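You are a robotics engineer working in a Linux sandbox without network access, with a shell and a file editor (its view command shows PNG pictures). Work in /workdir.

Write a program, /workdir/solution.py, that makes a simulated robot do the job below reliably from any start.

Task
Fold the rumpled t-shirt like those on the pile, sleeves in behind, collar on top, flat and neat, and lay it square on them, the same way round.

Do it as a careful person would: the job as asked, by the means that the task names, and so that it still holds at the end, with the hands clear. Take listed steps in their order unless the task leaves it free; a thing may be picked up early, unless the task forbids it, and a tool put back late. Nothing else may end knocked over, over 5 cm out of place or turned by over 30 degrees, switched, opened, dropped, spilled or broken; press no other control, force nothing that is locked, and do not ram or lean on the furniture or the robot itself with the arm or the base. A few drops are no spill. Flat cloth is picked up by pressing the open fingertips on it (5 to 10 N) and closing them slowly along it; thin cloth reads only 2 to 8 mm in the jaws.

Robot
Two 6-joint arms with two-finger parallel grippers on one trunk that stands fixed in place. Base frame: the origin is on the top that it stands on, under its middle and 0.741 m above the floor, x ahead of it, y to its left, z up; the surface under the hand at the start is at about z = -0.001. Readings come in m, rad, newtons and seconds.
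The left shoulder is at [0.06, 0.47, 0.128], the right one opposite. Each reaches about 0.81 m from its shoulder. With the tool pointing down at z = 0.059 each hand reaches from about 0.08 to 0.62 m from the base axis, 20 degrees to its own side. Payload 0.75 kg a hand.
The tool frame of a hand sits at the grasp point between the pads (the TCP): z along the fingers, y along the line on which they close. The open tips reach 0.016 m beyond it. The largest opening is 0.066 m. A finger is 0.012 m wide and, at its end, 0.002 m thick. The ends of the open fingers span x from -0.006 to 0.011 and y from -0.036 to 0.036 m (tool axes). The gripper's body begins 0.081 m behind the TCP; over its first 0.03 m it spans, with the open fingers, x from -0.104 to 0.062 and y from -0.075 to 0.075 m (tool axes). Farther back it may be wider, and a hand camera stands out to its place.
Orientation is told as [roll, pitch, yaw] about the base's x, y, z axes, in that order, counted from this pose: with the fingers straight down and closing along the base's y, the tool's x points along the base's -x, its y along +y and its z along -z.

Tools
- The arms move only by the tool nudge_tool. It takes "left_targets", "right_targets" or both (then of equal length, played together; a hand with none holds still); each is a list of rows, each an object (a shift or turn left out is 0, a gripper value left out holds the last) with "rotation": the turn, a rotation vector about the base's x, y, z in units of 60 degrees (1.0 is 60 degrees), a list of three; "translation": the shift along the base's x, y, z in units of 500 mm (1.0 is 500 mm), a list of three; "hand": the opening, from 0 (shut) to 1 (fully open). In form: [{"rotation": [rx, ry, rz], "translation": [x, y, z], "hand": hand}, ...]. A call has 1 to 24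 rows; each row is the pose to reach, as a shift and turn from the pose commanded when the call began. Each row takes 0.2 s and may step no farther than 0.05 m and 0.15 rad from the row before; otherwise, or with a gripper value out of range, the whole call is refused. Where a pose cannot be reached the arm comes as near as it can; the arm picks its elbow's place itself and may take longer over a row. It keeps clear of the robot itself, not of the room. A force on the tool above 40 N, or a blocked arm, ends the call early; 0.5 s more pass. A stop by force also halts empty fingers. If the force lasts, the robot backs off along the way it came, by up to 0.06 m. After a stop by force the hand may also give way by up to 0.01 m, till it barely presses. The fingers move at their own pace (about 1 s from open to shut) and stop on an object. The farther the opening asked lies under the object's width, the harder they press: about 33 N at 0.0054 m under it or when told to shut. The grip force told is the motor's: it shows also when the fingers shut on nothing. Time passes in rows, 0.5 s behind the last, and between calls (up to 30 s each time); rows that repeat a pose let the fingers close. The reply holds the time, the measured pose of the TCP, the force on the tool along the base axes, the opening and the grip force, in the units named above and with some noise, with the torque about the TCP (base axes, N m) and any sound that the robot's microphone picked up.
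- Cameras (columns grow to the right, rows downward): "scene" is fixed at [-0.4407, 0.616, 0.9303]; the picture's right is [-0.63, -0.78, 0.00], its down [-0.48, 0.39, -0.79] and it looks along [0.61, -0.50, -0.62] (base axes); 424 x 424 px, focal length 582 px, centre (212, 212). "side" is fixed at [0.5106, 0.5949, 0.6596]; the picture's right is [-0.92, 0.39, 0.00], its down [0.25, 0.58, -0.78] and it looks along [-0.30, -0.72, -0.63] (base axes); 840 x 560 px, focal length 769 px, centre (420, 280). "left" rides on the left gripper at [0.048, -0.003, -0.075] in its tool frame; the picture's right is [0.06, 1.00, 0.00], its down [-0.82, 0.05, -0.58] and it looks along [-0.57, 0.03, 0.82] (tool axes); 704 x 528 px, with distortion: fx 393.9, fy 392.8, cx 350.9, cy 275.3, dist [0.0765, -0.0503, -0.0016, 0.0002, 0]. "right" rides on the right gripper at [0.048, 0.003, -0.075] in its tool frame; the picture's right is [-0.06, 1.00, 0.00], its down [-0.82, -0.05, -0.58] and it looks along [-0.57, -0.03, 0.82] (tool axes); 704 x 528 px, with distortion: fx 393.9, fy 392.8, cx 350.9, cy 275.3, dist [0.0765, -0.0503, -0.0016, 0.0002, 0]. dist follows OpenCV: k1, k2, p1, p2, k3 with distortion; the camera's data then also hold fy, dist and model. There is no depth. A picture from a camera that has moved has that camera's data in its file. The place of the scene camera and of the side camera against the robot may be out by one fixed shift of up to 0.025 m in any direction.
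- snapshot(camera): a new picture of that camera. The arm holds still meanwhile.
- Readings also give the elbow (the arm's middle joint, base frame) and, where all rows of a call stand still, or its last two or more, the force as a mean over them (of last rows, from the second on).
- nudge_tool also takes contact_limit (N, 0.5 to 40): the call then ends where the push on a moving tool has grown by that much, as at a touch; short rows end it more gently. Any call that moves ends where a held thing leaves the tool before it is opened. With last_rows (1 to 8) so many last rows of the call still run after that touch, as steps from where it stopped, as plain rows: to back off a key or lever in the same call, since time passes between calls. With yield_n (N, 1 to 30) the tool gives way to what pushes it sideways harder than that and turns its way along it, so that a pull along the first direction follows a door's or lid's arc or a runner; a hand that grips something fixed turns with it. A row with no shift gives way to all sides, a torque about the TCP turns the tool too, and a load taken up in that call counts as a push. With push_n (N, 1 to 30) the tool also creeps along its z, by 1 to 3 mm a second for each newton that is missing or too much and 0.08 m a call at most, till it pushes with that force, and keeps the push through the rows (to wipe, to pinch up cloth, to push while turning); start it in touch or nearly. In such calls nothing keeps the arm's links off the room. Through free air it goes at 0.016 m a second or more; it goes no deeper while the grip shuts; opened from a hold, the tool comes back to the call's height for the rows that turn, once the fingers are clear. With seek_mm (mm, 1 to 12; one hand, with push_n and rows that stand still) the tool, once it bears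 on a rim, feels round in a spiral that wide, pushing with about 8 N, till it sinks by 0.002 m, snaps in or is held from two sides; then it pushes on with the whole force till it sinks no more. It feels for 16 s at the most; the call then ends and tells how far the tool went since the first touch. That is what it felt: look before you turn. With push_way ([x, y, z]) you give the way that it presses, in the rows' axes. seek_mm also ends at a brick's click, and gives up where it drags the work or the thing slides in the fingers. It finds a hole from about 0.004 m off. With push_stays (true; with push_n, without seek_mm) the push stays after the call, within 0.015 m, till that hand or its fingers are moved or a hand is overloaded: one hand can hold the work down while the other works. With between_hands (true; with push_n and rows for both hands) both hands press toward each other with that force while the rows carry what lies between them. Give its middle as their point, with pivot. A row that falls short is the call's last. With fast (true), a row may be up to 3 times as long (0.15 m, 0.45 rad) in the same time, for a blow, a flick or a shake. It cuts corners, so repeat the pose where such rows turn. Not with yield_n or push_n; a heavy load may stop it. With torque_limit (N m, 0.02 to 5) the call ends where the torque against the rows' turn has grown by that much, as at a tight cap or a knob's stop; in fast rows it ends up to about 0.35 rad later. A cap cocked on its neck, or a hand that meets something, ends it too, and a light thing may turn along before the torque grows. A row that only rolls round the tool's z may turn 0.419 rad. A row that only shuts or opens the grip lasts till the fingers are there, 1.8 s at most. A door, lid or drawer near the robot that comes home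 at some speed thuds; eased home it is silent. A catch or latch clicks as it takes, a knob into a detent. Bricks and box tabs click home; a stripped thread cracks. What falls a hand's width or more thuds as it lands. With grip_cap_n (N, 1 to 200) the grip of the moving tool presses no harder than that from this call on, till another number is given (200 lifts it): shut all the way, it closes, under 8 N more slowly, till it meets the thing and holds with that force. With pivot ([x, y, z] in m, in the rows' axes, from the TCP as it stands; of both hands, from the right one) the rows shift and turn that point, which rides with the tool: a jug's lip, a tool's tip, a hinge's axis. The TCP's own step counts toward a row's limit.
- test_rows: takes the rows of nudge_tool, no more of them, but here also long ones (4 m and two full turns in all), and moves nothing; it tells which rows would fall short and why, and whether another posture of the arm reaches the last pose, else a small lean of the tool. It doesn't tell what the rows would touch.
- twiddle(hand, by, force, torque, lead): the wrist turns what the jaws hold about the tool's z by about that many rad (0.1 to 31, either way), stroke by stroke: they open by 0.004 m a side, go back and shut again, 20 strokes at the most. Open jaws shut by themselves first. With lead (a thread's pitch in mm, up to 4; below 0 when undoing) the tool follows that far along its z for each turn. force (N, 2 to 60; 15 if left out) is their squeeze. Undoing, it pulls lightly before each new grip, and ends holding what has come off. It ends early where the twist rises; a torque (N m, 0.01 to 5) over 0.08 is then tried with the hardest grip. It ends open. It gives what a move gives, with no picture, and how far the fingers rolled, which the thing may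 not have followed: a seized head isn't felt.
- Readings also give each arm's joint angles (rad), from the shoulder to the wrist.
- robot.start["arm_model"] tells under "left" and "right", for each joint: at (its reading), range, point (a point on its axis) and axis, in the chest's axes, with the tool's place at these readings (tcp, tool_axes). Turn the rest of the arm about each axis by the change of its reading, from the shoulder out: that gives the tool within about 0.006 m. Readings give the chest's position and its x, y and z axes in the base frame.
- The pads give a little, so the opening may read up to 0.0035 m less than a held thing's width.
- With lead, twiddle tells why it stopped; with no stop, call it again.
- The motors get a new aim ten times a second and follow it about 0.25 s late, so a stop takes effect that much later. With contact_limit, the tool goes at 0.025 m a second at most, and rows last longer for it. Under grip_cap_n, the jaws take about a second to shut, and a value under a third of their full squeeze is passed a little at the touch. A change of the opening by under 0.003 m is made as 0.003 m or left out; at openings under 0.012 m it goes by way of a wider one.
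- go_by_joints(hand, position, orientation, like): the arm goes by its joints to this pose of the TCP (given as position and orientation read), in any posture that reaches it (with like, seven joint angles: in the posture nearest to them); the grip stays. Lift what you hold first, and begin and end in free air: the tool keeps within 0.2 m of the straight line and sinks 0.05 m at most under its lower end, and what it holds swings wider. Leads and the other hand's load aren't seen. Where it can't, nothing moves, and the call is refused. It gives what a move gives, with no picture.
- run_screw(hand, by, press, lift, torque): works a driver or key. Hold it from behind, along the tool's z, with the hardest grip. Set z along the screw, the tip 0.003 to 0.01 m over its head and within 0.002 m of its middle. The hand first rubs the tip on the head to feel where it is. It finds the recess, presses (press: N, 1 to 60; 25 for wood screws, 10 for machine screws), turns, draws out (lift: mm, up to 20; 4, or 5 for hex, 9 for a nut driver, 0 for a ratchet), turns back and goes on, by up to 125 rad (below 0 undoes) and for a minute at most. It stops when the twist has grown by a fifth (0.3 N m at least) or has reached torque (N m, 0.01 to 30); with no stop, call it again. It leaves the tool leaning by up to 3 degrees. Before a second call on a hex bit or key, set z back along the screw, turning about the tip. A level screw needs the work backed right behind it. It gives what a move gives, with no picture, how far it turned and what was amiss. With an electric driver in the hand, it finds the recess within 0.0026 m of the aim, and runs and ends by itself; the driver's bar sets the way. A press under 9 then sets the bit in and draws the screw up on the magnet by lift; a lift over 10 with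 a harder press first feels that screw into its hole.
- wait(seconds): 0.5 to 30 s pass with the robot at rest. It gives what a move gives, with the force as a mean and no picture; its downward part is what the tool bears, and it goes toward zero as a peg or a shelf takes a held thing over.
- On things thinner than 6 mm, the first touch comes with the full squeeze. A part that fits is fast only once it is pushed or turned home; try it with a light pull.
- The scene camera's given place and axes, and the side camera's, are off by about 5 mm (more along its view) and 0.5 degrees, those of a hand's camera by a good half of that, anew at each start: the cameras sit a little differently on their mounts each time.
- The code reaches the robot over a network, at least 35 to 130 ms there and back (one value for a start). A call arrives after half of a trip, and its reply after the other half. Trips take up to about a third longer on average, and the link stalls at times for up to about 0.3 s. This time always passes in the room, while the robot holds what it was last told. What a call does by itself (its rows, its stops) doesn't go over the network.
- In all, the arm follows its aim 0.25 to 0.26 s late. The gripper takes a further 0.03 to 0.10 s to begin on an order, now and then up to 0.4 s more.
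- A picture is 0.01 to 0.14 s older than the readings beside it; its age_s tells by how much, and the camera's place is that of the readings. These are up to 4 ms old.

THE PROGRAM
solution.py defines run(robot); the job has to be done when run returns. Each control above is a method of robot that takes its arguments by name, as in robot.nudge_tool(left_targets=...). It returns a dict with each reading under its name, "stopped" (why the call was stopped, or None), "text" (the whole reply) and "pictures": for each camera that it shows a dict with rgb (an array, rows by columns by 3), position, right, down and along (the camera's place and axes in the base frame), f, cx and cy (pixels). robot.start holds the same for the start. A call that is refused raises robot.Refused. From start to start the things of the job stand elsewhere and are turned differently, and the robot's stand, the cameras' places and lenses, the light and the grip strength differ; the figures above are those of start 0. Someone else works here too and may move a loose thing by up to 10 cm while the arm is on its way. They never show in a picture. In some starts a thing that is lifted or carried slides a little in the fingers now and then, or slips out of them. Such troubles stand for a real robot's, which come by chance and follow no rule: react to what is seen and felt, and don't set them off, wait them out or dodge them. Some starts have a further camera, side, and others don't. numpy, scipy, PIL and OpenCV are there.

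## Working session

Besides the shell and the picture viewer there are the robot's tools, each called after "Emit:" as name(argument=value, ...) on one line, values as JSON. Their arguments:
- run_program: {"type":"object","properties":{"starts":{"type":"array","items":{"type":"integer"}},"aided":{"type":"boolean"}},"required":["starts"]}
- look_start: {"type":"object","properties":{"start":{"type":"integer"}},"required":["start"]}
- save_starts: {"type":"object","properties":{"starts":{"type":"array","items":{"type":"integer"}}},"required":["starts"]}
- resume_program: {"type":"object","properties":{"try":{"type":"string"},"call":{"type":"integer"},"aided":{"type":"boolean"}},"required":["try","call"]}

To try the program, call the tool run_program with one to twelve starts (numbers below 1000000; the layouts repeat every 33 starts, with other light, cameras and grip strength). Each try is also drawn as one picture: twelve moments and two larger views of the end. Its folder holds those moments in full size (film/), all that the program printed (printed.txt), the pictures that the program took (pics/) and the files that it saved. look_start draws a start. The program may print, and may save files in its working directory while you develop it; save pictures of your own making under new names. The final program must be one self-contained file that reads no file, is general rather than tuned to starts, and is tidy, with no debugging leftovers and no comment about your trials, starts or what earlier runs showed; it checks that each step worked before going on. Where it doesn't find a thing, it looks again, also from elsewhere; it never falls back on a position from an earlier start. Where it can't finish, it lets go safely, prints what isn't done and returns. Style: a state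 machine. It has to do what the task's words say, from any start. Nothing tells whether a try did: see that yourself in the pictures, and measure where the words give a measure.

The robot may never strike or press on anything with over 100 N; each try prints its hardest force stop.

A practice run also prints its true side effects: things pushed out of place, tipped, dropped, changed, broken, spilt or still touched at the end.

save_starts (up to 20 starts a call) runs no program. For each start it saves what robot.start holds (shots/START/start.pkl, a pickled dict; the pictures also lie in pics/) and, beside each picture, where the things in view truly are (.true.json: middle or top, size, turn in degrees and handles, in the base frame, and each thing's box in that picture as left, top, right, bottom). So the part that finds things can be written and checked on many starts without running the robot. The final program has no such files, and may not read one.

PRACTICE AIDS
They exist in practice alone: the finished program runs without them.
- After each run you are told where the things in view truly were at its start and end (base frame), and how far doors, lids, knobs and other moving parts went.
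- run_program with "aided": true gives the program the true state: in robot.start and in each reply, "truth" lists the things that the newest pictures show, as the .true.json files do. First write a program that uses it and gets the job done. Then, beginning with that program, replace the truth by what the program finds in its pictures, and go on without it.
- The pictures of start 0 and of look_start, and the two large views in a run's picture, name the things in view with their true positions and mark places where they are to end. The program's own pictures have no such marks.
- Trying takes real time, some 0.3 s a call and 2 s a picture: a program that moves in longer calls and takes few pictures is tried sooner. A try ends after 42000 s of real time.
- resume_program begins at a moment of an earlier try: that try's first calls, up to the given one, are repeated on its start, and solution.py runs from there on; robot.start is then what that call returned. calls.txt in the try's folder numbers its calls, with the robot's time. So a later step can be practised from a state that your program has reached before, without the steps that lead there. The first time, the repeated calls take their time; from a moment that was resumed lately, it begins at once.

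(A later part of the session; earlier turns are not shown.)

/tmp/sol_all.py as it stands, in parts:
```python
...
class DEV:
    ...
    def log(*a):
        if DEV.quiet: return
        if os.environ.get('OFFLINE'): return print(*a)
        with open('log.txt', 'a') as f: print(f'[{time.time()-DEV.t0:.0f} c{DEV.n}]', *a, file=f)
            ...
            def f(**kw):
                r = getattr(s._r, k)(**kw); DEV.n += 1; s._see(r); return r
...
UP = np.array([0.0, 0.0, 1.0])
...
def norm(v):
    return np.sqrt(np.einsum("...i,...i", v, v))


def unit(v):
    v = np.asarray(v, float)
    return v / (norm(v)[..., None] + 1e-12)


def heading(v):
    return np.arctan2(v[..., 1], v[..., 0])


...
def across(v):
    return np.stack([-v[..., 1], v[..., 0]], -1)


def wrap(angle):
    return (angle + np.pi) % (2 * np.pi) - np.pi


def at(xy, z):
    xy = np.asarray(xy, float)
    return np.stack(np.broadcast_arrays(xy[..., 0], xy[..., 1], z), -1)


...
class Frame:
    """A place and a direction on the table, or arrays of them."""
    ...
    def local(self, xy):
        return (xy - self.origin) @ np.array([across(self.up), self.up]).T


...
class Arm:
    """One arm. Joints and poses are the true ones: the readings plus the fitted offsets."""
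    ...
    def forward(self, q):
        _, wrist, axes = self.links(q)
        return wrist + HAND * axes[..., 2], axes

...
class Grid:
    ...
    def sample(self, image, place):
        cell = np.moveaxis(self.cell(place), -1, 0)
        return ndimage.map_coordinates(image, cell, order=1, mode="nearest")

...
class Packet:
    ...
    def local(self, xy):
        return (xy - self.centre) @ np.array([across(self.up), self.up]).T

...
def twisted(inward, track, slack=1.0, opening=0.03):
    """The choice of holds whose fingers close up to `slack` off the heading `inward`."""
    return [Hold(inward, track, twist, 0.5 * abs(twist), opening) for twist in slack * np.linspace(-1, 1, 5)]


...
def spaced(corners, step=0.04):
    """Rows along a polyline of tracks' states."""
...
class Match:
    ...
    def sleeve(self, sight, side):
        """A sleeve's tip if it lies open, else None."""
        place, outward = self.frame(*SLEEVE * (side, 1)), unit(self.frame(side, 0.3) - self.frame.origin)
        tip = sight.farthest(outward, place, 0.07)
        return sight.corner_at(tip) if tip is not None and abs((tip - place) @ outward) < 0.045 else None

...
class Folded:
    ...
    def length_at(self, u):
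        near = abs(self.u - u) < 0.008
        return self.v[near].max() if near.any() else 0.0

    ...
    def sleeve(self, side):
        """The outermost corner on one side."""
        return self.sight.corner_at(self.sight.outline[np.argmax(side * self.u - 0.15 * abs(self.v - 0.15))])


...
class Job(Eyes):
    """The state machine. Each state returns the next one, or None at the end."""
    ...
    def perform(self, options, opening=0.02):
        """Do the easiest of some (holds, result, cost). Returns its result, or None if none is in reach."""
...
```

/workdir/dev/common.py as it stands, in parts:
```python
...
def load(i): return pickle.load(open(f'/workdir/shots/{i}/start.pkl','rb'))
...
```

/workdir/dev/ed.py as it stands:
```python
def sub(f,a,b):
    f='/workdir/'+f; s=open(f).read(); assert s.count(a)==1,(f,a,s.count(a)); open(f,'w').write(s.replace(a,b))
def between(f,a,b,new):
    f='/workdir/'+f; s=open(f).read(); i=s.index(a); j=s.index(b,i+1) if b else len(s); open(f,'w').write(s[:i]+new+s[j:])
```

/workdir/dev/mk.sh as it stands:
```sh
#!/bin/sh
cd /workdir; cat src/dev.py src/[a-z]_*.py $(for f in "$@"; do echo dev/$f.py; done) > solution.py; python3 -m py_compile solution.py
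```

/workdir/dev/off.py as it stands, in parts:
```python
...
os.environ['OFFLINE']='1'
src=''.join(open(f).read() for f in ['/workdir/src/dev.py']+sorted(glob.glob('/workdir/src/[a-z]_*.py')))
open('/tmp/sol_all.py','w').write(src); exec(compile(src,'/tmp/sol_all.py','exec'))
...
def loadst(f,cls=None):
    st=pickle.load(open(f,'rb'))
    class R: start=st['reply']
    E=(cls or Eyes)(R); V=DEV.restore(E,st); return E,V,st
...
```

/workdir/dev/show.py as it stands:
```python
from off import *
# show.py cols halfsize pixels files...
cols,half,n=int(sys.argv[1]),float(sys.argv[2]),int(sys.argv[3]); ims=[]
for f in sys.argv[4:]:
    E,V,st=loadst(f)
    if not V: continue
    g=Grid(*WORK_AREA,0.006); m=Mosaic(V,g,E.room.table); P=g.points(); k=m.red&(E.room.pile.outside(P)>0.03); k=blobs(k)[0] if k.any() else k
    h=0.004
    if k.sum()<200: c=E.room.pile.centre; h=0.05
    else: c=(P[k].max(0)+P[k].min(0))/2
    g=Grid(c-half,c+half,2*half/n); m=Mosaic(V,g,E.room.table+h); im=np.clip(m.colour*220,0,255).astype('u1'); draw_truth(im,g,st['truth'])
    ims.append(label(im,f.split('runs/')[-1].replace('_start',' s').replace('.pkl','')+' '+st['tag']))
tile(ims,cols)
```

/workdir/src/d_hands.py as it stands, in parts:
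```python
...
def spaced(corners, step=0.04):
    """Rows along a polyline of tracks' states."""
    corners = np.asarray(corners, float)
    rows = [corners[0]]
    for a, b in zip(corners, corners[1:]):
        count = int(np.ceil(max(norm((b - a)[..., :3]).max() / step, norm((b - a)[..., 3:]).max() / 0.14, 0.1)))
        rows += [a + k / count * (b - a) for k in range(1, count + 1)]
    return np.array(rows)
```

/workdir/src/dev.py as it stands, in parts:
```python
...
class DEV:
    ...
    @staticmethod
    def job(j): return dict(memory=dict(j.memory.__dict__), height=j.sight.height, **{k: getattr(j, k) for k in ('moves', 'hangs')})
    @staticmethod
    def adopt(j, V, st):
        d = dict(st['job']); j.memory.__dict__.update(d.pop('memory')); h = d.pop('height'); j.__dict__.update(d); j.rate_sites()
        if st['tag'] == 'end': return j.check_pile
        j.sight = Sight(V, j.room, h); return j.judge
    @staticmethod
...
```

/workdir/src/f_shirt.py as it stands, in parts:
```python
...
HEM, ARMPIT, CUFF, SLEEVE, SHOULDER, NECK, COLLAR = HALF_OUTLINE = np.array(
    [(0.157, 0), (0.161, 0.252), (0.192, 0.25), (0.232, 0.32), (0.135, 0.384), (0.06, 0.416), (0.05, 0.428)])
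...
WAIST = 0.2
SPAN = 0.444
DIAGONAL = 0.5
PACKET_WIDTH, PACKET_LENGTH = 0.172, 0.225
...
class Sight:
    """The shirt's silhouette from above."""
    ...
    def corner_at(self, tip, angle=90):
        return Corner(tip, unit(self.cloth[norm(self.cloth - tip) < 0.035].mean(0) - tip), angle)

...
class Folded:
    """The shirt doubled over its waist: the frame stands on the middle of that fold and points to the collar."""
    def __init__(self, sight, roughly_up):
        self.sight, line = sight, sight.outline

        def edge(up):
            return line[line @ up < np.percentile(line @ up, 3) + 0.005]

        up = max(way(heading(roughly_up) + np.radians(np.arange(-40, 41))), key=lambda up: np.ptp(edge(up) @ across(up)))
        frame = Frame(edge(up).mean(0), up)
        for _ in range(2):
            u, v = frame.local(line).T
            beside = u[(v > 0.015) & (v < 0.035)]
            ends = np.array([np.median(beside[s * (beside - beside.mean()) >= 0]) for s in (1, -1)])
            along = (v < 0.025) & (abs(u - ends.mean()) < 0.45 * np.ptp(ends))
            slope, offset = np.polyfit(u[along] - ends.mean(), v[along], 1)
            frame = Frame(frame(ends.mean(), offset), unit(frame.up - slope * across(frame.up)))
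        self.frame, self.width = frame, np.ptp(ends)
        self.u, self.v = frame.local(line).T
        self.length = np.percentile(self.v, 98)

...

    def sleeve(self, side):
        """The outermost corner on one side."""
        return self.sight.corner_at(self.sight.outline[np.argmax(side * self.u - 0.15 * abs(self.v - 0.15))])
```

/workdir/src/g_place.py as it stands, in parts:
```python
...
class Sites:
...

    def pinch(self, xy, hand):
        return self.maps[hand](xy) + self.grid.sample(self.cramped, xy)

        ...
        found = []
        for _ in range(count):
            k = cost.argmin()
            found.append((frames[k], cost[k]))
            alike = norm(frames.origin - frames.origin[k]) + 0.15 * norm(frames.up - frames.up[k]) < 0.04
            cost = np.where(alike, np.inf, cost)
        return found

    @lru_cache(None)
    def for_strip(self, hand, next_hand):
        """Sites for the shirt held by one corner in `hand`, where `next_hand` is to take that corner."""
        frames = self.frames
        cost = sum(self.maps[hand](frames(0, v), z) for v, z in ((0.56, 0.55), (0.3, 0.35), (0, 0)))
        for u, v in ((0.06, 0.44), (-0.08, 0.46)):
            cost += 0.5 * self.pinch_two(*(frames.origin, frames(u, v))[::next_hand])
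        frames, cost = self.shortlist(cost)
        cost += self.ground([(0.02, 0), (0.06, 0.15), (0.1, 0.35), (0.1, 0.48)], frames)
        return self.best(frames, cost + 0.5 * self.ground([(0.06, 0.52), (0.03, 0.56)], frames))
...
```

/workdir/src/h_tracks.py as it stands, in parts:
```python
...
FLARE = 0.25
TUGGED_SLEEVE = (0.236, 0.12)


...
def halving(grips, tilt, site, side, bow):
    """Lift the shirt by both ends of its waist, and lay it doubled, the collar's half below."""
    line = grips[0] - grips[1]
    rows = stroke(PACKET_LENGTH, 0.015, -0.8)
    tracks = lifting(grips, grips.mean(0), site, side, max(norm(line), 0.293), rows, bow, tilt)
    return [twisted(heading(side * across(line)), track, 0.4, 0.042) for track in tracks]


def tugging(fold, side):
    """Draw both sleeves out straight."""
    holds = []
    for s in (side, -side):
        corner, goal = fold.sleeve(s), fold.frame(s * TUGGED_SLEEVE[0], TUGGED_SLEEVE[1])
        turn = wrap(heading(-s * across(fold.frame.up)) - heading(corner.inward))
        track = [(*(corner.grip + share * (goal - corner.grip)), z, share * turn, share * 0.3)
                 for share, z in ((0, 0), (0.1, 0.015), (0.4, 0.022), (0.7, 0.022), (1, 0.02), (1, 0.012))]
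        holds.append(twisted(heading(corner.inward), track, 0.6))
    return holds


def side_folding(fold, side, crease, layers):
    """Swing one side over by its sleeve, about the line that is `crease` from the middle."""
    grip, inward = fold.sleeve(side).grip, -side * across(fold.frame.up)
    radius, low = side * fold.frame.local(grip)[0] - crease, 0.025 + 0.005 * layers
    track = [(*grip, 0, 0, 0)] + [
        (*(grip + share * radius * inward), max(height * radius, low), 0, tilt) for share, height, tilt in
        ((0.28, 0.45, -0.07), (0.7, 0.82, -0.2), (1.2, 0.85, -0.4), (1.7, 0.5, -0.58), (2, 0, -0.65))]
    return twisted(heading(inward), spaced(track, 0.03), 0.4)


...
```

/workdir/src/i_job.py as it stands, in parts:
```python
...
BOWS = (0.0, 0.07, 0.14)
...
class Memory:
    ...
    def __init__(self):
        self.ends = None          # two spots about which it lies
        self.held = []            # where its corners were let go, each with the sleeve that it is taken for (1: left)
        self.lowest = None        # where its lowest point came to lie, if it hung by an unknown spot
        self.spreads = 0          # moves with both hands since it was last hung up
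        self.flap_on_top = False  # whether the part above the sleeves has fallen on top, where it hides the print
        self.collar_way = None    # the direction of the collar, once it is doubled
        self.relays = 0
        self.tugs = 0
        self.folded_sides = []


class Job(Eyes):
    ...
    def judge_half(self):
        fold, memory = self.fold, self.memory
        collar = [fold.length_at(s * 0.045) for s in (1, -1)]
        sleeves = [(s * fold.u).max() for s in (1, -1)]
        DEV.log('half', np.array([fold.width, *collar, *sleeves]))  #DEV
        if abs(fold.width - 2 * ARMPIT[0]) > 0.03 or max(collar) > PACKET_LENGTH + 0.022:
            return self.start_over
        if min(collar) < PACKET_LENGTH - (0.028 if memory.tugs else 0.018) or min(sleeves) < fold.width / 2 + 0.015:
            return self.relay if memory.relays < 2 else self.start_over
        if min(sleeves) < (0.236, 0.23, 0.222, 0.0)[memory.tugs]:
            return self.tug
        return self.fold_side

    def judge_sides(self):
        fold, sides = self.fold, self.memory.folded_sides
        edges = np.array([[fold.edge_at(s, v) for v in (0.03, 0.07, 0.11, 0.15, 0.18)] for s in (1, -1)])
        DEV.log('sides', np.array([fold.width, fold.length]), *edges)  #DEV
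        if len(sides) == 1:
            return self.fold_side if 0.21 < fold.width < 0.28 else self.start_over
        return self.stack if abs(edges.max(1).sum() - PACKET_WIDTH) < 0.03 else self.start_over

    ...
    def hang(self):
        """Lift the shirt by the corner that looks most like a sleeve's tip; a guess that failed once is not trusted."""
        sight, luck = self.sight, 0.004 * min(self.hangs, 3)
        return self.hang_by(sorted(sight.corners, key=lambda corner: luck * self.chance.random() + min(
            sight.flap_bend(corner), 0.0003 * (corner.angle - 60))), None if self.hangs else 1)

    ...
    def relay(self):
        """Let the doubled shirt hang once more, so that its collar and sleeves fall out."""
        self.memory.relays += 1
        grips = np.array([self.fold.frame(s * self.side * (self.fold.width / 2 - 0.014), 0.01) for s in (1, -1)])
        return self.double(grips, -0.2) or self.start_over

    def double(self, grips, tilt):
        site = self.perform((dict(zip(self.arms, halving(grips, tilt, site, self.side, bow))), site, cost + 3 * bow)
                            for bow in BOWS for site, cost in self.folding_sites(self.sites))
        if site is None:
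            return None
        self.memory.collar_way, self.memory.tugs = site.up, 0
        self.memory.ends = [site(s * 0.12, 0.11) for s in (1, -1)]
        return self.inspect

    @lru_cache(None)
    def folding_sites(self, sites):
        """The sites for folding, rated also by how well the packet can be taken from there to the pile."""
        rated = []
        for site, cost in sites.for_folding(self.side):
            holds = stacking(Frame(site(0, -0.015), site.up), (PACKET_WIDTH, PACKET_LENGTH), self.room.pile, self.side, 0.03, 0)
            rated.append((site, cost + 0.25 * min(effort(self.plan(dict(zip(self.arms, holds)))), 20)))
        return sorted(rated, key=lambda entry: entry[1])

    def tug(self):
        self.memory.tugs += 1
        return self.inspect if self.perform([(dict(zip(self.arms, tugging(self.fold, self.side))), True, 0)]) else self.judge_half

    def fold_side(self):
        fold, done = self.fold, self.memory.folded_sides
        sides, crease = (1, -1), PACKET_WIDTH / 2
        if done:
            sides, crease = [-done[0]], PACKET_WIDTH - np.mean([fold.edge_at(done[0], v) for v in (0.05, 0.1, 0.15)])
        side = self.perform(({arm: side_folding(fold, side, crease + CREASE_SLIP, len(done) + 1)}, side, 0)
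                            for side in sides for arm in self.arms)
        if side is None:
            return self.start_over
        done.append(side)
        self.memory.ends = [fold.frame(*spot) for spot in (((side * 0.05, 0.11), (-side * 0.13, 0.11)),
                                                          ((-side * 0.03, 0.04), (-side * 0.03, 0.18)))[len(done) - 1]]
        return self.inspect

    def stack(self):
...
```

Emit:
resume_program(try="050_start15", call=128, aided=true)

```text
start 15: the program ran to its end; ended at 296 s after 36 calls; force stops 0; side effects: none; picture: runs/054_start15/film.png
truly, at the start (base frame, m): red t-shirt middle [0.167, -0.22, 0.015], its own corners (two of the hem, then the upper outer ends) [[0.208, -0.182, -0.004], [0.165, -0.227, -0.005], [0.117, -0.171, -0.006], [0.245, -0.315, -0.006]], the middle of its top edge [0.135, -0.268, -0.005], 22% lying open; folded red t-shirt middle [0.297, 0.152, 0.024], turned 76.0 degrees; folded red t-shirt middle [0.288, 0.156, 0.003], turned 74.0 degrees
truly, at the end (base frame, m): red t-shirt middle [0.272, -0.194, 0.0], its own corners (two of the hem, then the upper outer ends) [[0.416, -0.313, -0.005], [0.322, -0.006, -0.005], [0.218, -0.002, -0.002], [0.303, -0.392, -0.006]], the middle of its top edge [0.381, -0.17, -0.005], 50% lying open; folded red t-shirt middle [0.3, 0.158, 0.024], turned 71.0 degrees; folded red t-shirt middle [0.289, 0.158, 0.003], turned 72.0 degrees
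```

Emit:
resume_program(try="050_start5", call=155, aided=true)

```text
start 5: the program ran to its end; ended at 381 s after 36 calls; force stops 0; side effects: none; picture: runs/055_start5/film.png
truly, at the start (base frame, m): red t-shirt middle [0.167, 0.139, 0.014], its own corners (two of the hem, then the upper outer ends) [[0.112, 0.137, -0.004], [0.174, 0.142, -0.006], [0.173, 0.069, -0.006], [0.173, 0.262, -0.006]], the middle of its top edge [0.223, 0.153, -0.006], 22% lying open; folded red t-shirt middle [0.17, -0.195, 0.024], turned -88.0 degrees; folded red t-shirt middle [0.182, -0.187, 0.003], turned -90.0 degrees
truly, at the end (base frame, m): red t-shirt middle [0.276, 0.135, 0.0], its own corners (two of the hem, then the upper outer ends) [[0.278, 0.321, -0.005], [0.117, 0.056, 0.001], [0.189, -0.042, -0.006], [0.335, 0.33, 0.012]], the middle of its top edge [0.173, 0.181, -0.004], 50% lying open; folded red t-shirt middle [0.17, -0.197, 0.024], turned -86.0 degrees; folded red t-shirt middle [0.182, -0.188, 0.003], turned -90.0 degrees
```

```bash
cd /workdir && grep -h "half \[\|CRASH" runs/05[45]*/log.txt | cut -c1-200; grep push_way runs/054*/moves.txt | cut -c1-300; cd dev; python3 show.py 3 0.28 400 ../runs/050_start15/st04.pkl ../runs/054*/st*.pkl ../runs/050_start5/st05.pkl ../runs/055*/st*.pkl
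```

```text
[5 c128] half [0.322 0.223 0.22  0.195 0.202]
[102 c146] half [0.316 0.218 0.216 0.216 0.201]
[181 c164] half [0.32  0.217 0.215 0.218 0.209]
[624 c155] half [0.325 0.227 0.203 0.202 0.179]
[717 c173] half [0.321 0.221 0.196 0.2   0.177]
[835 c191] half [0.324 0.219 0.194 0.205 0.211]
[28 c131] t 241.8 9 {'push_n': 10, 'push_way': [0, 0, -1]} | r [ 0.306 -0.251  0.024] err [  3.   1. -12.] F [0.5, -0.4, 9.5] op 0.00 0.0 25.2
[49 c132] t 244.2 9 {'push_n': 2, 'push_way': [0, 0, -1]} | l [ 0.246 -0.051  0.031] err [  3.   1. -17.] F [0.9, -0.6, 6.4] op 0.00 0.0 25.0
[82 c133] t 247.7 15 {'push_n': 1, 'push_way': [0, 0, -1]} | l [0.221 0.059 0.009] err [-1. -5. -0.] F [2.5, -11.2, 3.6] op 0.00 0.0 25.1
[121 c149] t 273.1 9 {'push_n': 10, 'push_way': [0, 0, -1]} | l [ 0.281 -0.131  0.037] err [  3.   0. -23.] F [1.2, -0.4, 10.5] op 0.00 0.0 23.4
[137 c150] t 275.5 9 {'push_n': 2, 'push_way': [0, 0, -1]} | r [ 0.327 -0.348  0.018] err [-0.  0. -8.] F [1.7, 0.5, 4.2] op 0.00 0.0 25.3
[160 c151] t 279.0 15 {'push_n': 1, 'push_way': [0, 0, -1]} | r [ 0.362 -0.458  0.008] err [-9.  9. -4.] F [-8.7, 3.9, 3.9] op 0.00 0.0 24.8
```

View /workdir/pics/m.png

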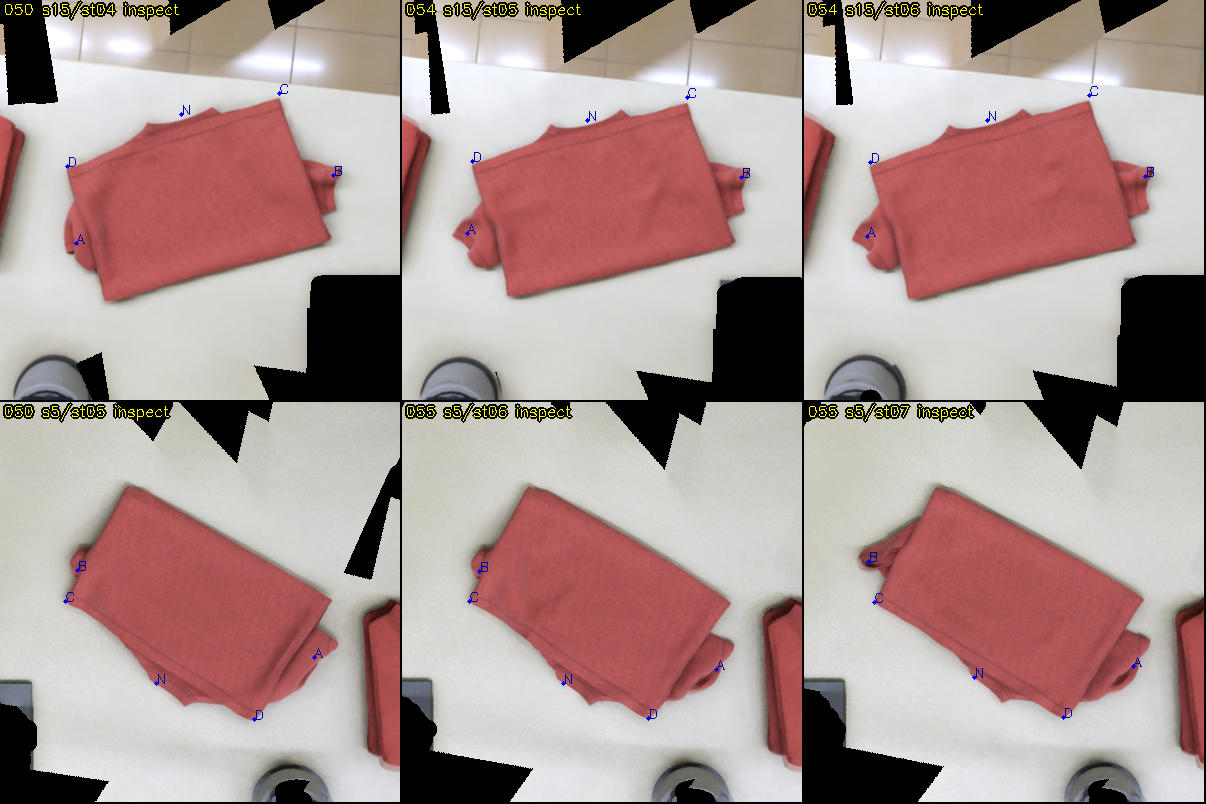

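```bash
cd /workdir/dev && cat > p4.py <<'E'
def pull(self,s,more):
    fold=self.fold; corner=fold.sleeve(s); u,v=fold.frame.local(corner.grip)
    mid,goal=fold.frame(s*max(s*u+0.02,0.23),0.115),fold.frame(s*(max(s*u+0.02,0.23)+more),0.11)
    turn = wrap(heading(-s * across(fold.frame.up)) - heading(corner.inward))
    track=spaced([(*corner.grip,0,0,0),(*(0.7*corner.grip+0.3*mid),0.012,0.3*turn,0.1),(*mid,0.012,turn,0.3),(*goal,0.01,turn,0.3)],0.015)
    self.perform(({a:twisted(heading(corner.inward),track,0.6)},1,0) for a in self.arms)
def judge_half(self):
    fold=self.fold
    DEV.log('half', np.array([fold.width, *[fold.length_at(s * 0.045) for s in (1, -1)], *[(s * fold.u).max() for s in (1, -1)]]))
    if not Q: return None
    f,*a=Q.pop(0); f(self,*a); return self.inspect
Job.judge_half=judge_half
Q=[(pull,1,0.04),(pull,-1,0.06),(pull,1,0.03)]
E
./mk.sh p4
```

```text
(no output)
```

Emit:
resume_program(try="050_start15", call=128, aided=true)

```text
start 15: the program ran to its end; ended at 322 s after 59 calls; force stops 0; side effects: none; picture: runs/056_start15/film.png
truly, at the start (base frame, m): red t-shirt middle [0.167, -0.22, 0.015], its own corners (two of the hem, then the upper outer ends) [[0.208, -0.182, -0.004], [0.165, -0.227, -0.005], [0.117, -0.171, -0.006], [0.245, -0.315, -0.006]], the middle of its top edge [0.135, -0.268, -0.005], 22% lying open; folded red t-shirt middle [0.297, 0.152, 0.024], turned 76.0 degrees; folded red t-shirt middle [0.288, 0.156, 0.003], turned 74.0 degrees
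truly, at the end (base frame, m): red t-shirt middle [0.253, -0.143, -0.002], its own corners (two of the hem, then the upper outer ends) [[0.397, -0.262, 0.002], [0.307, 0.042, -0.003], [0.221, 0.092, 0.0], [0.317, -0.374, 0.002]], the middle of its top edge [0.365, -0.123, -0.005], 57% lying open; folded red t-shirt middle [0.303, 0.173, 0.024], turned 60.0 degrees; folded red t-shirt middle [0.291, 0.166, 0.003], turned 64.0 degrees
```

Emit:
resume_program(try="050_start5", call=155, aided=true)

```text
start 5: the program ran to its end; ended at 444 s after 71 calls; force stops 0; side effects: none; picture: runs/057_start5/film.png
truly, at the start (base frame, m): red t-shirt middle [0.167, 0.139, 0.014], its own corners (two of the hem, then the upper outer ends) [[0.112, 0.137, -0.004], [0.174, 0.142, -0.006], [0.173, 0.069, -0.006], [0.173, 0.262, -0.006]], the middle of its top edge [0.223, 0.153, -0.006], 22% lying open; folded red t-shirt middle [0.17, -0.195, 0.024], turned -88.0 degrees; folded red t-shirt middle [0.182, -0.187, 0.003], turned -90.0 degrees
truly, at the end (base frame, m): red t-shirt middle [0.265, 0.122, -0.002], its own corners (two of the hem, then the upper outer ends) [[0.347, 0.294, 0.003], [0.086, 0.112, 0.001], [0.061, -0.012, 0.005], [0.382, 0.287, 0.005]], the middle of its top edge [0.191, 0.215, 0.001], 54% lying open; folded red t-shirt middle [0.171, -0.202, 0.024], turned -84.0 degrees; folded red t-shirt middle [0.182, -0.189, 0.003], turned -90.0 degrees
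```

```bash
cd /workdir && grep -h "half \[\|CRASH\|pinch" runs/05[67]*/log.txt | cut -c1-200;  cd dev; python3 show.py 4 0.28 390 ../runs/050_start15/st04.pkl ../runs/056*/st*.pkl ../runs/050_start5/st05.pkl ../runs/057*/st*.pkl
```

```text
[4 c128] half [0.322 0.223 0.22  0.195 0.202]
[39 c134] pinch 0 [0.0033]
[77 c147] half [0.324 0.218 0.216 0.195 0.251]
[105 c153] pinch 0 [0.0024]
[133 c166] half [0.349 0.22  0.217 0.249 0.238]
[214 c174] pinch 1 [0.0029]
[244 c187] half [0.345 0.219 0.218 0.233 0.238]
[4 c155] half [0.325 0.227 0.203 0.202 0.179]
[40 c161] pinch 0 [0.0034]
[84 c174] half [0.319 0.222 0.21  0.202 0.199]
[149 c182] pinch 1 [0.0031]
[205 c205] half [0.327 0.226 0.215 0.245 0.208]
[263 c213] pinch 1 [0.0024]
[287 c226] half [0.327 0.224 0.215 0.248 0.208]
```

View /workdir/pics/m.png

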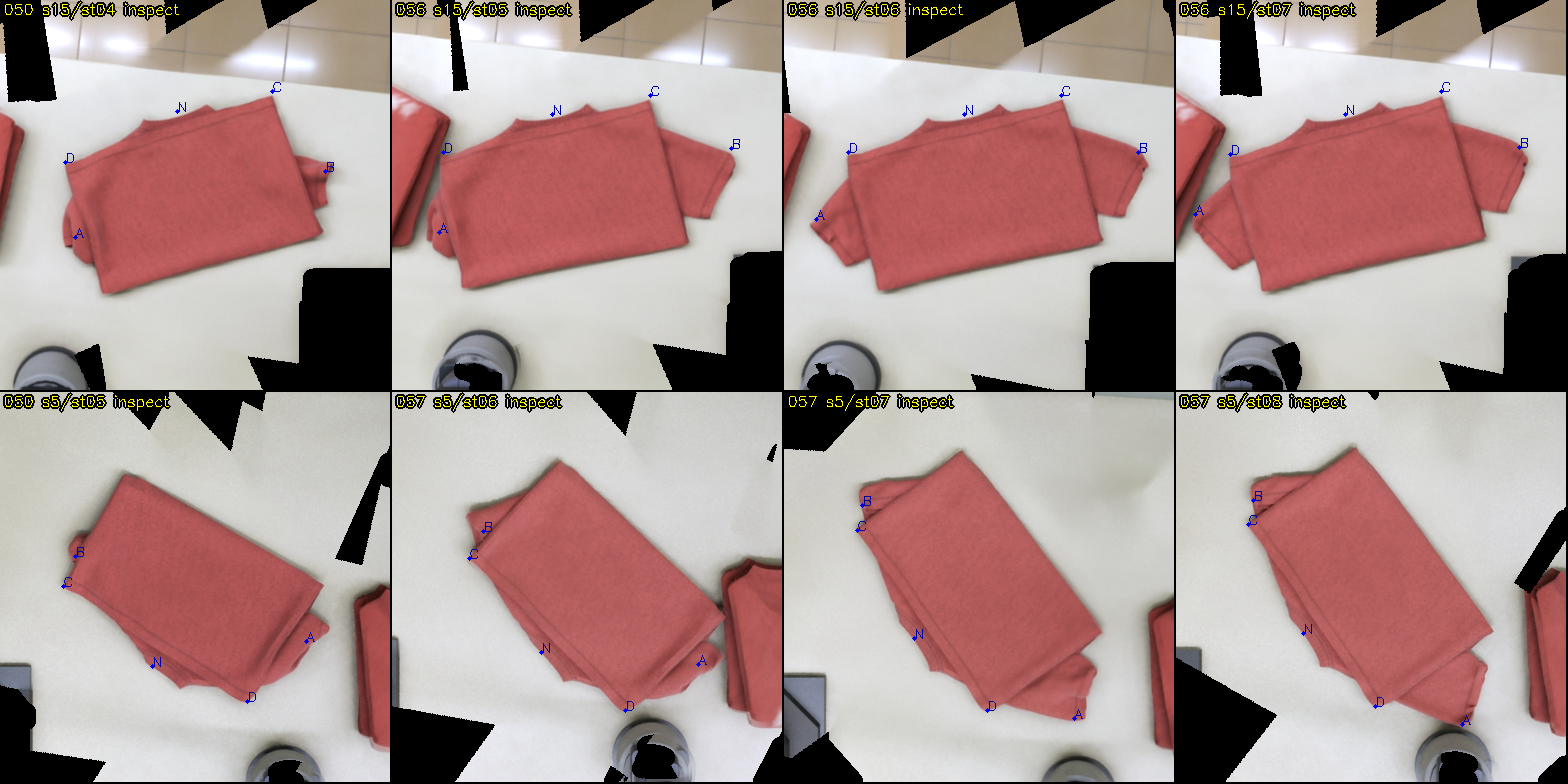

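```bash
cd /workdir/dev; cat > /tmp/e.py <<'E'
import sys; sys.path.insert(0,'/workdir/dev')
from ed import *
f='src/h_tracks.py'
sub(f,'TUGGED_SLEEVE = (0.236, 0.12)\n','')
between(f,'def tugging(','def side_folding','''def tugging(corner, shift):
    """Slide the shirt along the table by one sleeve, which draws both sleeves out straight."""
    turn = wrap(heading(-shift) - heading(corner.inward))
    track = [(*(corner.grip + share * shift), z, part * turn, part * 0.3)
             for share, z, part in ((0, 0, 0), (0.15, 0.013, 0.3), (0.5, 0.013, 1), (1, 0.01, 1))]
    return twisted(heading(corner.inward), spaced(track, 0.015), 0.6)


''')
f='src/f_shirt.py'
sub(f,'''            beside = u[(v > 0.015) & (v < 0.035)]
            ends = np.array([np.median(beside[s * (beside - beside.mean()) >= 0]) for s in (1, -1)])
''','''            beside = u[(v > 0.012) & (v < 0.034)]
            ends = np.array([np.percentile(beside[s * (beside - beside.mean()) >= 0], 50 - 30 * s) for s in (1, -1)])
''')
between(f,'    def sleeve(self, side):\n        """The outermost',None,'''    def sleeve(self, side):
        """The outermost corner on one side, about where the sleeve's tip belongs."""
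        astray = np.maximum(abs(self.v - FLAT_SLEEVE[1]) - 0.015, 0)
        return self.sight.corner_at(self.sight.outline[np.argmax(side * self.u - 0.4 * astray)])

    def slack(self, side):
        """How far a sleeve's tip is from lying straight out."""
        u, v = self.frame.local(self.sleeve(side).tip)
        return max(FLAT_SLEEVE[0] - side * u, 0.6 * abs(v - FLAT_SLEEVE[1]))


''')
sub(f,'SPAN = 0.444\n','FLAT_SLEEVE = (0.247, 0.125)\nSPAN = 0.444\n')
f='src/g_place.py'
sub(f,'''    def pinch(self, xy, hand):''','''    def leeway(self, outline, direction, wanted):
        """How far an outline can slide in a direction before it comes too near to anything."""
        steps = np.linspace(0, wanted, 18)
        bumps = self.grid.sample(self.uneven + self.beyond, outline + steps[:, None, None] * direction)
        blocked = (bumps > np.maximum(bumps[0] + 0.1, 0.7)).any(1)
        return steps[blocked.argmax() - 1]

    def pinch(self, xy, hand):''')
f='src/i_job.py'
sub(f,'''        self.relays = 0
        self.tugs = 0
        self.folded_sides = []
''','''        self.site = None          # where it is to be folded
        self.relays = 0           # how often it was lifted and laid again since it was doubled
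        self.tugs = []            # the sleeves that were pulled since it was last laid
        self.folded_sides = []
''')
between(f,'        sleeves = [(s * fold.u).max()','    def judge_sides','''        slack = max(fold.slack(s) for s in (1, -1))
        DEV.log('half', np.array([fold.width, *collar]), *[fold.frame.local(fold.sleeve(s).tip) for s in (1, -1)])  #DEV
        if abs(fold.width - 2 * ARMPIT[0]) > 0.03 or max(collar) > PACKET_LENGTH + 0.022:
            return self.start_over
        if min(collar) < PACKET_LENGTH - 0.017:
            return self.relay
        if slack < (0.012, 0.013, 0.016, 0.02, 0.025)[len(memory.tugs)]:
            return self.fold_side
        return self.tug if len(memory.tugs) < 4 else self.relay

''')
sub(f,'''        self.memory.relays += 1
''','''        self.memory.relays += 1
        if self.memory.relays > 2:
            return self.start_over
''')
between(f,'    def double(self','    @lru_cache(None)\n    def folding_sites','''    def double(self, grips, tilt):
        """Lay the shirt doubled; if it can be done, a little aside from its site, to leave room for the first tug."""
        def options():
            for bow in BOWS:
                for site, cost in self.folding_sites(self.sites):
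                    away = -np.sign(site.local(self.room.pile.centre)[0]) * across(site.up)
                    body = site(*spaced([(0.21, 0.11), (0.16, 0), (-0.16, 0), (-0.21, 0.11), (-0.16, 0.2), (0.16, 0.2)]).T)
                    aside = Frame(site.origin + self.sites.leeway(body, away, 0.035) * away, site.up)
                    yield dict(zip(self.arms, halving(grips, tilt, aside, self.side, bow))), site, cost + 3 * bow

        site = self.perform(options())
        if site is None:
            return None
        self.memory.site, self.memory.collar_way, self.memory.tugs = site, site.up, []
        self.memory.ends = [site(s * 0.12, 0.11) for s in (1, -1)]
        return self.inspect

''')
between(f,'    def tug(self):','    def fold_side','''    def tug(self):
        """Pull the sleeves in turn, beginning with the one that shows most."""
        fold, memory = self.fold, self.memory
        first = -memory.tugs[-1] if memory.tugs else min((1, -1), key=fold.slack)
        for side in (first, -first):
            corner = fold.sleeve(side)
            u, v = fold.frame.local(corner.tip)
            direction = unit(fold.frame(u, (v + FLAT_SLEEVE[1]) / 2) - fold.frame(0, 0.108))
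            to_site = FLAT_SLEEVE[0] - side * memory.site.local(corner.tip)[0]
            wanted = np.clip(fold.slack(side) + 2 * fold.slack(-side) + 0.015, to_site, to_site + 0.04)
            distance = self.sites.leeway(self.sight.outline, direction, np.clip(wanted, 0.02, 0.095))
            if distance > 0.015 and self.perform(({arm: tugging(corner, distance * direction)}, True, 0) for arm in self.arms):
                memory.tugs.append(side)
                memory.ends = [end + 0.7 * distance * direction for end in memory.ends]
                return self.inspect
        return self.relay

''')
sub(f,'sight, luck = self.sight, 0.004 * min(self.hangs, 3)','sight, luck = self.sight, 0.004 * min(self.hangs, 3) + 0.02 * (self.misses // 2)')
f='src/d_hands.py'
sub(f,'''        count = int(np.ceil(max(norm((b - a)[..., :3]).max() / step, norm((b - a)[..., 3:]).max() / 0.14, 0.1)))''','''        count = int(np.ceil(max(norm((b - a)[:3]) / step, norm((b - a)[3:]) / 0.14, 0.1)))''')
E
python3 /tmp/e.py; python3 - <<'E'
import pickle,glob
for f in glob.glob('../runs/0[45]*_start*/st*.pkl'):
    st=pickle.load(open(f,'rb')); m=st['job']['memory']
    if isinstance(m['tugs'],int): m['tugs']=[]; pickle.dump(st,open(f,'wb'))
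E
python3 - <<'E'
import sys; sys.path.insert(0,'/workdir/dev')
from ed import *
sub('src/dev.py',"dict(memory=dict(j.memory.__dict__),","dict(memory=dict(j.memory.__dict__, site=j.memory.site and j.memory.site.__dict__),")
sub('src/dev.py',"j.sight = Sight(V, j.room, h); return j.judge","j.sight = Sight(V, j.room, h); m = j.memory\n        if m.collar_way is not None: m.site = Frame(**m.site) if m.site else Folded(j.sight, m.collar_way).frame\n        return j.judge")
E
python3 dry.py ../runs/050_start15/st0{3,4}.pkl ../runs/056*/st*.pkl ../runs/057*/st*.pkl ../runs/050_start{10,12}/st01.pkl ../runs/050_start31/st03.pkl ../runs/050_start26/st0{4,5}.pkl 2>&1 | cut -c1-220; python3 hm.py 6 ../runs/050_start{11,19,25}/st0{7,8}.pkl
```

```text
== ../runs/050_start15/st03.pkl
judge judge_open match 258 189 0.78 0.002 True [True, True, True, True]
halve plan 1.75 [('right', 0.35, array([ 0.308, -0.307]), array([ 0.289, -0.352]), 30), ('left', 0.85, array([ 0.261, -0.015]), array([ 0.109, -0.117]), 30)]
== ../runs/050_start15/st04.pkl
judge judge_half half [0.32  0.223 0.22 ] [0.19  0.109] [-0.202  0.089]
tug plan 0.02 [('right', 0.02, array([ 0.305, -0.388]), array([ 0.327, -0.47 ]), 9)]
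== ../runs/056_start15/st05.pkl
judge judge_half half [0.323 0.218 0.216] [0.195 0.072] [-0.25   0.107]
tug plan 0.02 [('right', 0.02, array([ 0.293, -0.35 ]), array([ 0.301, -0.386]), 7)]
== ../runs/056_start15/st06.pkl
judge judge_half half [0.323 0.22  0.216] [0.237 0.111] [-0.247  0.103]
tug plan 0.02 [('left', 0.02, array([0.218, 0.031]), array([0.215, 0.049]), 6)]
== ../runs/056_start15/st07.pkl
judge judge_half half [0.324 0.219 0.216] [0.222 0.082] [-0.246  0.1  ]
tug plan 0.03 [('right', 0.03, array([ 0.301, -0.372]), array([ 0.311, -0.411]), 7)]
== ../runs/057_start5/st06.pkl
judge judge_half half [0.308 0.223 0.21 ] [0.201 0.115] [-0.195  0.144]
tug plan 0.02 [('left', 0.02, array([0.342, 0.249]), array([0.395, 0.324]), 11)]
== ../runs/057_start5/st07.pkl
judge judge_half half [0.326 0.226 0.215] [0.245 0.098] [-0.207  0.143]
tug plan 0.4 [('left', 0.4, array([0.116, 0.001]), array([ 0.082, -0.024]), 7)]
== ../runs/057_start5/st08.pkl
judge judge_half half [0.325 0.224 0.215] [0.249 0.111] [-0.206  0.139]
tug plan 0.01 [('left', 0.01, array([0.401, 0.27 ]), array([0.454, 0.319]), 9)]
== ../runs/050_start10/st01.pkl
judge judge_open match 61 8 0.21 0.005 False [False, False, False, False]
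hang plan 1.4 [('left', 1.15, array([0.131, 0.34 ]), array([0.48, 0.45]), 47)]
== ../runs/050_start12/st01.pkl
judge judge_open match 60 9 0.2 0.006 False [False, False, False, False]
hang plan 1.64 [('left', 1.36, array([0.04 , 0.321]), array([0.345, 0.495]), 48)]
== ../runs/050_start31/st03.pkl
judge judge_open match 251 168 0.77 0.004 True [True, True, True, True]
halve plan 3.94 [('right', 0.5, array([ 0.309, -0.412]), array([ 0.242, -0.459]), 30), ('left', 1.81, array([ 0.237, -0.124]), array([ 0.093, -0.202]), 30)]
== ../runs/050_start26/st04.pkl
judge judge_open match 230 100 0.74 0.002 False [True, True, True, True]
halve plan 5.4 [('right', 0.19, array([ 0.352, -0.078]), array([ 0.361, -0.034]), 33), ('left', 0.18, array([0.373, 0.216]), array([0.437, 0.251]), 33)]
== ../runs/050_start26/st05.pkl
judge judge_half half [0.326 0.225 0.225] [0.224 0.102] [-0.174  0.11 ]
tug plan 0.02 [('right', 0.02, array([ 0.262, -0.123]), array([ 0.261, -0.179]), 8)]
```

View /workdir/pics/m.png

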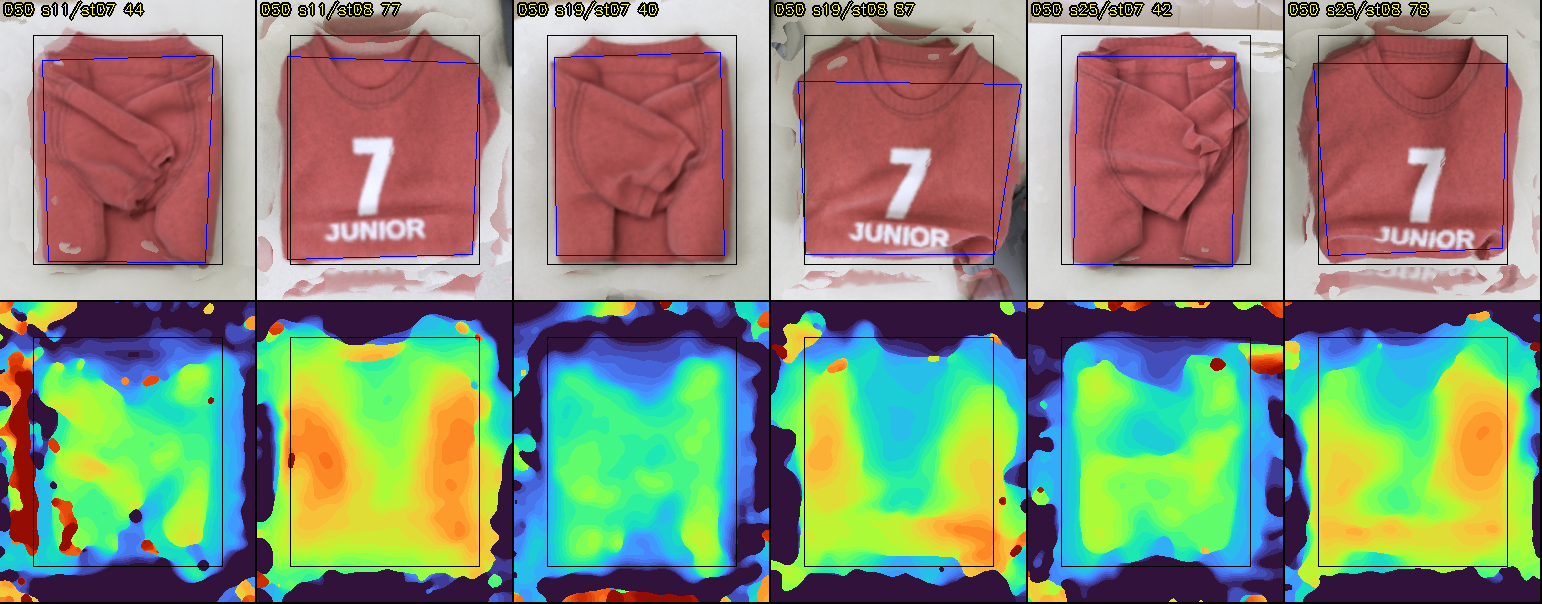

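```bash
cd /workdir/dev && cat > fl.py <<'E'
from off import *
# fl.py plan files: closing-axis angle to the packet's length at pinch / hang / release
for f in sys.argv[1:]:
    P=pickle.load(open(f,'rb')); E,V,st=loadst(f.replace('plan','st')) if os.path.exists(f.replace('plan','st')) else (None,)*3
    P=sorted(P); line=lambda k:unit(at(P[0][2][k,:2]-P[1][2][k,:2],0))
    for (n,inw,tr,Q),s in zip(P,(1,-1)):
        a=Arm(n,s); out=[]; hang=np.flatnonzero(norm(np.diff(tr[:,:3],axis=0))<1e-6)[-1]
        for k in (0,hang,(hang+len(tr))//2,len(tr)-1):
            p,R=a.forward(Q[k+1]); L=s*line(k); y=R[:,1]; 
            # direction of the line to the other hand, in tool axes
            d=R.T@-L; d[:2]*=np.sign((R.T@-L)[0]); out.append('%s tilt %.2f'%(np.round(d,2),np.arctan2(R[:,2]@np.cross(UP,line(k)),-R[2,2])))
        print(f[8:20],n[0],*out,sep=' | ')
E
python3 fl.py ../runs/050_start{11,19,25}/plan07.pkl ../runs/04[1-9]_start7/plan*.pkl; cat var.txt; ls ../runs/050_start{11,19,25}/film | tr '\n' ' '
```

```text
050_start11/ | l | [ 0.4  -0.69  0.61] tilt 0.40 | [ 0.4  -0.    0.92] tilt 0.15 | [ 0.32 -0.    0.95] tilt 0.55 | [0.32 0.   0.95] tilt 1.00
050_start11/ | r | [0.7  0.69 0.21] tilt -0.21 | [ 0.74 -0.    0.67] tilt -0.02 | [ 0.8  -0.    0.61] tilt 0.38 | [0.76 0.   0.65] tilt 0.93
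050_start19/ | l | [ 0.56 -0.69  0.47] tilt 0.10 | [0.85 0.   0.52] tilt -0.00 | [0.94 0.   0.34] tilt 0.43 | [ 0.99  0.   -0.17] tilt 0.77
050_start19/ | r | [0.44 0.85 0.29] tilt -0.09 | [0.77 0.   0.64] tilt 1.03 | [ 0.57 -0.    0.82] tilt 0.69 | [0.37 0.   0.93] tilt 0.84
050_start25/ | l | [ 0.58 -0.69  0.44] tilt 0.06 | [ 0.62 -0.    0.78] tilt 0.00 | [ 0.62 -0.    0.78] tilt 0.55 | [ 0.62 -0.    0.78] tilt 1.00
050_start25/ | r | [0.7  0.69 0.21] tilt -0.21 | [ 0.96 -0.    0.26] tilt 0.84 | [ 0.85 -0.    0.52] tilt 0.68 | [ 0.85 -0.    0.52] tilt 1.00
041_start7/p | l | [ 0.92 -0.    0.39] tilt -0.30 | [ 0.83 -0.    0.56] tilt -0.00 | [ 0.83 -0.    0.56] tilt 0.50 | [0.83 0.   0.56] tilt 1.00
041_start7/p | r | [0.92 0.   0.39] tilt -0.30 | [ 0.77 -0.    0.64] tilt 0.51 | [ 0.83 -0.    0.57] tilt 0.50 | [ 0.83 -0.    0.56] tilt 1.00
042_start7/p | l | [ 0.65 -0.69  0.33] tilt -0.08 | [ 0.83 -0.    0.56] tilt -0.00 | [ 0.83 -0.    0.56] tilt 0.55 | [ 0.83 -0.    0.56] tilt 1.00
042_start7/p | r | [0.65 0.69 0.33] tilt -0.08 | [ 0.87 -0.    0.49] tilt 0.49 | [ 0.82 -0.    0.57] tilt 0.58 | [ 0.83 -0.    0.56] tilt 1.00
043_start7/p | l | [ 0.92 -0.    0.39] tilt -0.30 | [ 0.83 -0.    0.56] tilt -0.00 | [ 0.83 -0.    0.56] tilt 0.55 | [ 0.83 -0.    0.56] tilt 1.00
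043_start7/p | r | [0.92 0.   0.39] tilt -0.30 | [ 0.83 -0.    0.56] tilt 0.63 | [ 0.82 -0.    0.57] tilt 0.58 | [ 0.83 -0.    0.56] tilt 1.00
044_start7/p | l | [0.68 0.54 0.5 ] tilt -0.02 | [ 0.83 -0.    0.56] tilt 0.00 | [ 0.83 -0.    0.56] tilt -0.27 | [0.86 0.   0.51] tilt -0.40
044_start7/p | r | [ 0.76 -0.54  0.36] tilt 0.11 | [ 0.83 -0.    0.56] tilt 0.00 | [ 0.86 -0.    0.51] tilt -0.16 | [ 0.95 -0.    0.32] tilt -0.03
045_start7/p | l | [ 0.65 -0.69  0.33] tilt -0.08 | [ 0.83 -0.    0.56] tilt -0.00 | [ 0.83 -0.    0.56] tilt 0.55 | [ 0.83 -0.    0.56] tilt 1.00
045_start7/p | r | [0.65 0.69 0.33] tilt -0.08 | [ 0.87 -0.    0.49] tilt 0.49 | [ 0.82 -0.    0.57] tilt 0.58 | [ 0.83 -0.    0.56] tilt 1.00
046_start7/p | l | [ 0.79 -0.37  0.48] tilt -0.10 | [ 0.83 -0.    0.56] tilt 0.00 | [ 0.83 -0.    0.56] tilt 0.55 | [ 0.83 -0.    0.56] tilt 1.00
046_start7/p | r | [0.87 0.37 0.31] tilt -0.19 | [ 0.87 -0.    0.49] tilt 0.49 | [ 0.82 -0.    0.57] tilt 0.58 | [ 0.83 -0.    0.56] tilt 1.00
047_start7/p | l | [ 0.92 -0.    0.39] tilt -0.30 | [0.83 0.   0.56] tilt -0.00 | [ 0.83 -0.    0.56] tilt 0.55 | [0.83 0.   0.56] tilt 1.00
047_start7/p | r | [ 0.92 -0.    0.39] tilt -0.30 | [ 0.87 -0.    0.49] tilt 0.49 | [ 0.82 -0.    0.57] tilt 0.58 | [ 0.83 -0.    0.56] tilt 1.00
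048_start7/p | l | [ 0.64 -0.69  0.35] tilt -0.06 | [0.83 0.   0.56] tilt -0.00 | [0.83 0.   0.56] tilt -0.00 | [0.83 0.   0.56] tilt -0.00
048_start7/p | r | [0.64 0.69 0.35] tilt -0.06 | [ 0.83 -0.    0.56] tilt -0.00 | [ 0.83 -0.    0.56] tilt -0.00 | [ 0.83 -0.    0.56] tilt -0.00
049_start7/p | l | [ 0.8  -0.37  0.46] tilt -0.11 | [0.83 0.   0.56] tilt -0.00 | [0.83 0.   0.56] tilt -0.00 | [0.83 0.   0.56] tilt -0.00
049_start7/p | r | [0.88 0.37 0.3 ] tilt -0.20 | [0.83 0.   0.56] tilt -0.00 | [0.83 0.   0.56] tilt -0.00 | [0.83 0.   0.56] tilt -0.00
2../runs/050_start11/film: 00_0s.png 01_26s.png 02_43s.png 03_65s.png 04_87s.png 05_125s.png 06_152s.png 07_192s.png 08_240s.png 09_298s.png 10_357s.png 11_429s.png  ../runs/050_start19/film: 00_0s.png 01_18s.png 02_46s.png 03_71s.png 04_89s.png 05_123s.png 06_150s.png 07_192s.png 08_241s.png 09_288s.png 10_363s.png 11_426s.png  ../runs/050_start25/film: 00_0s.png 01_20s.png 02_48s.png 03_72s.png 04_90s.png 05_127s.png 06_155s.png 07_197s.png 08_242s.png 09_284s.png 10_361s.png 11_406s.png 
```

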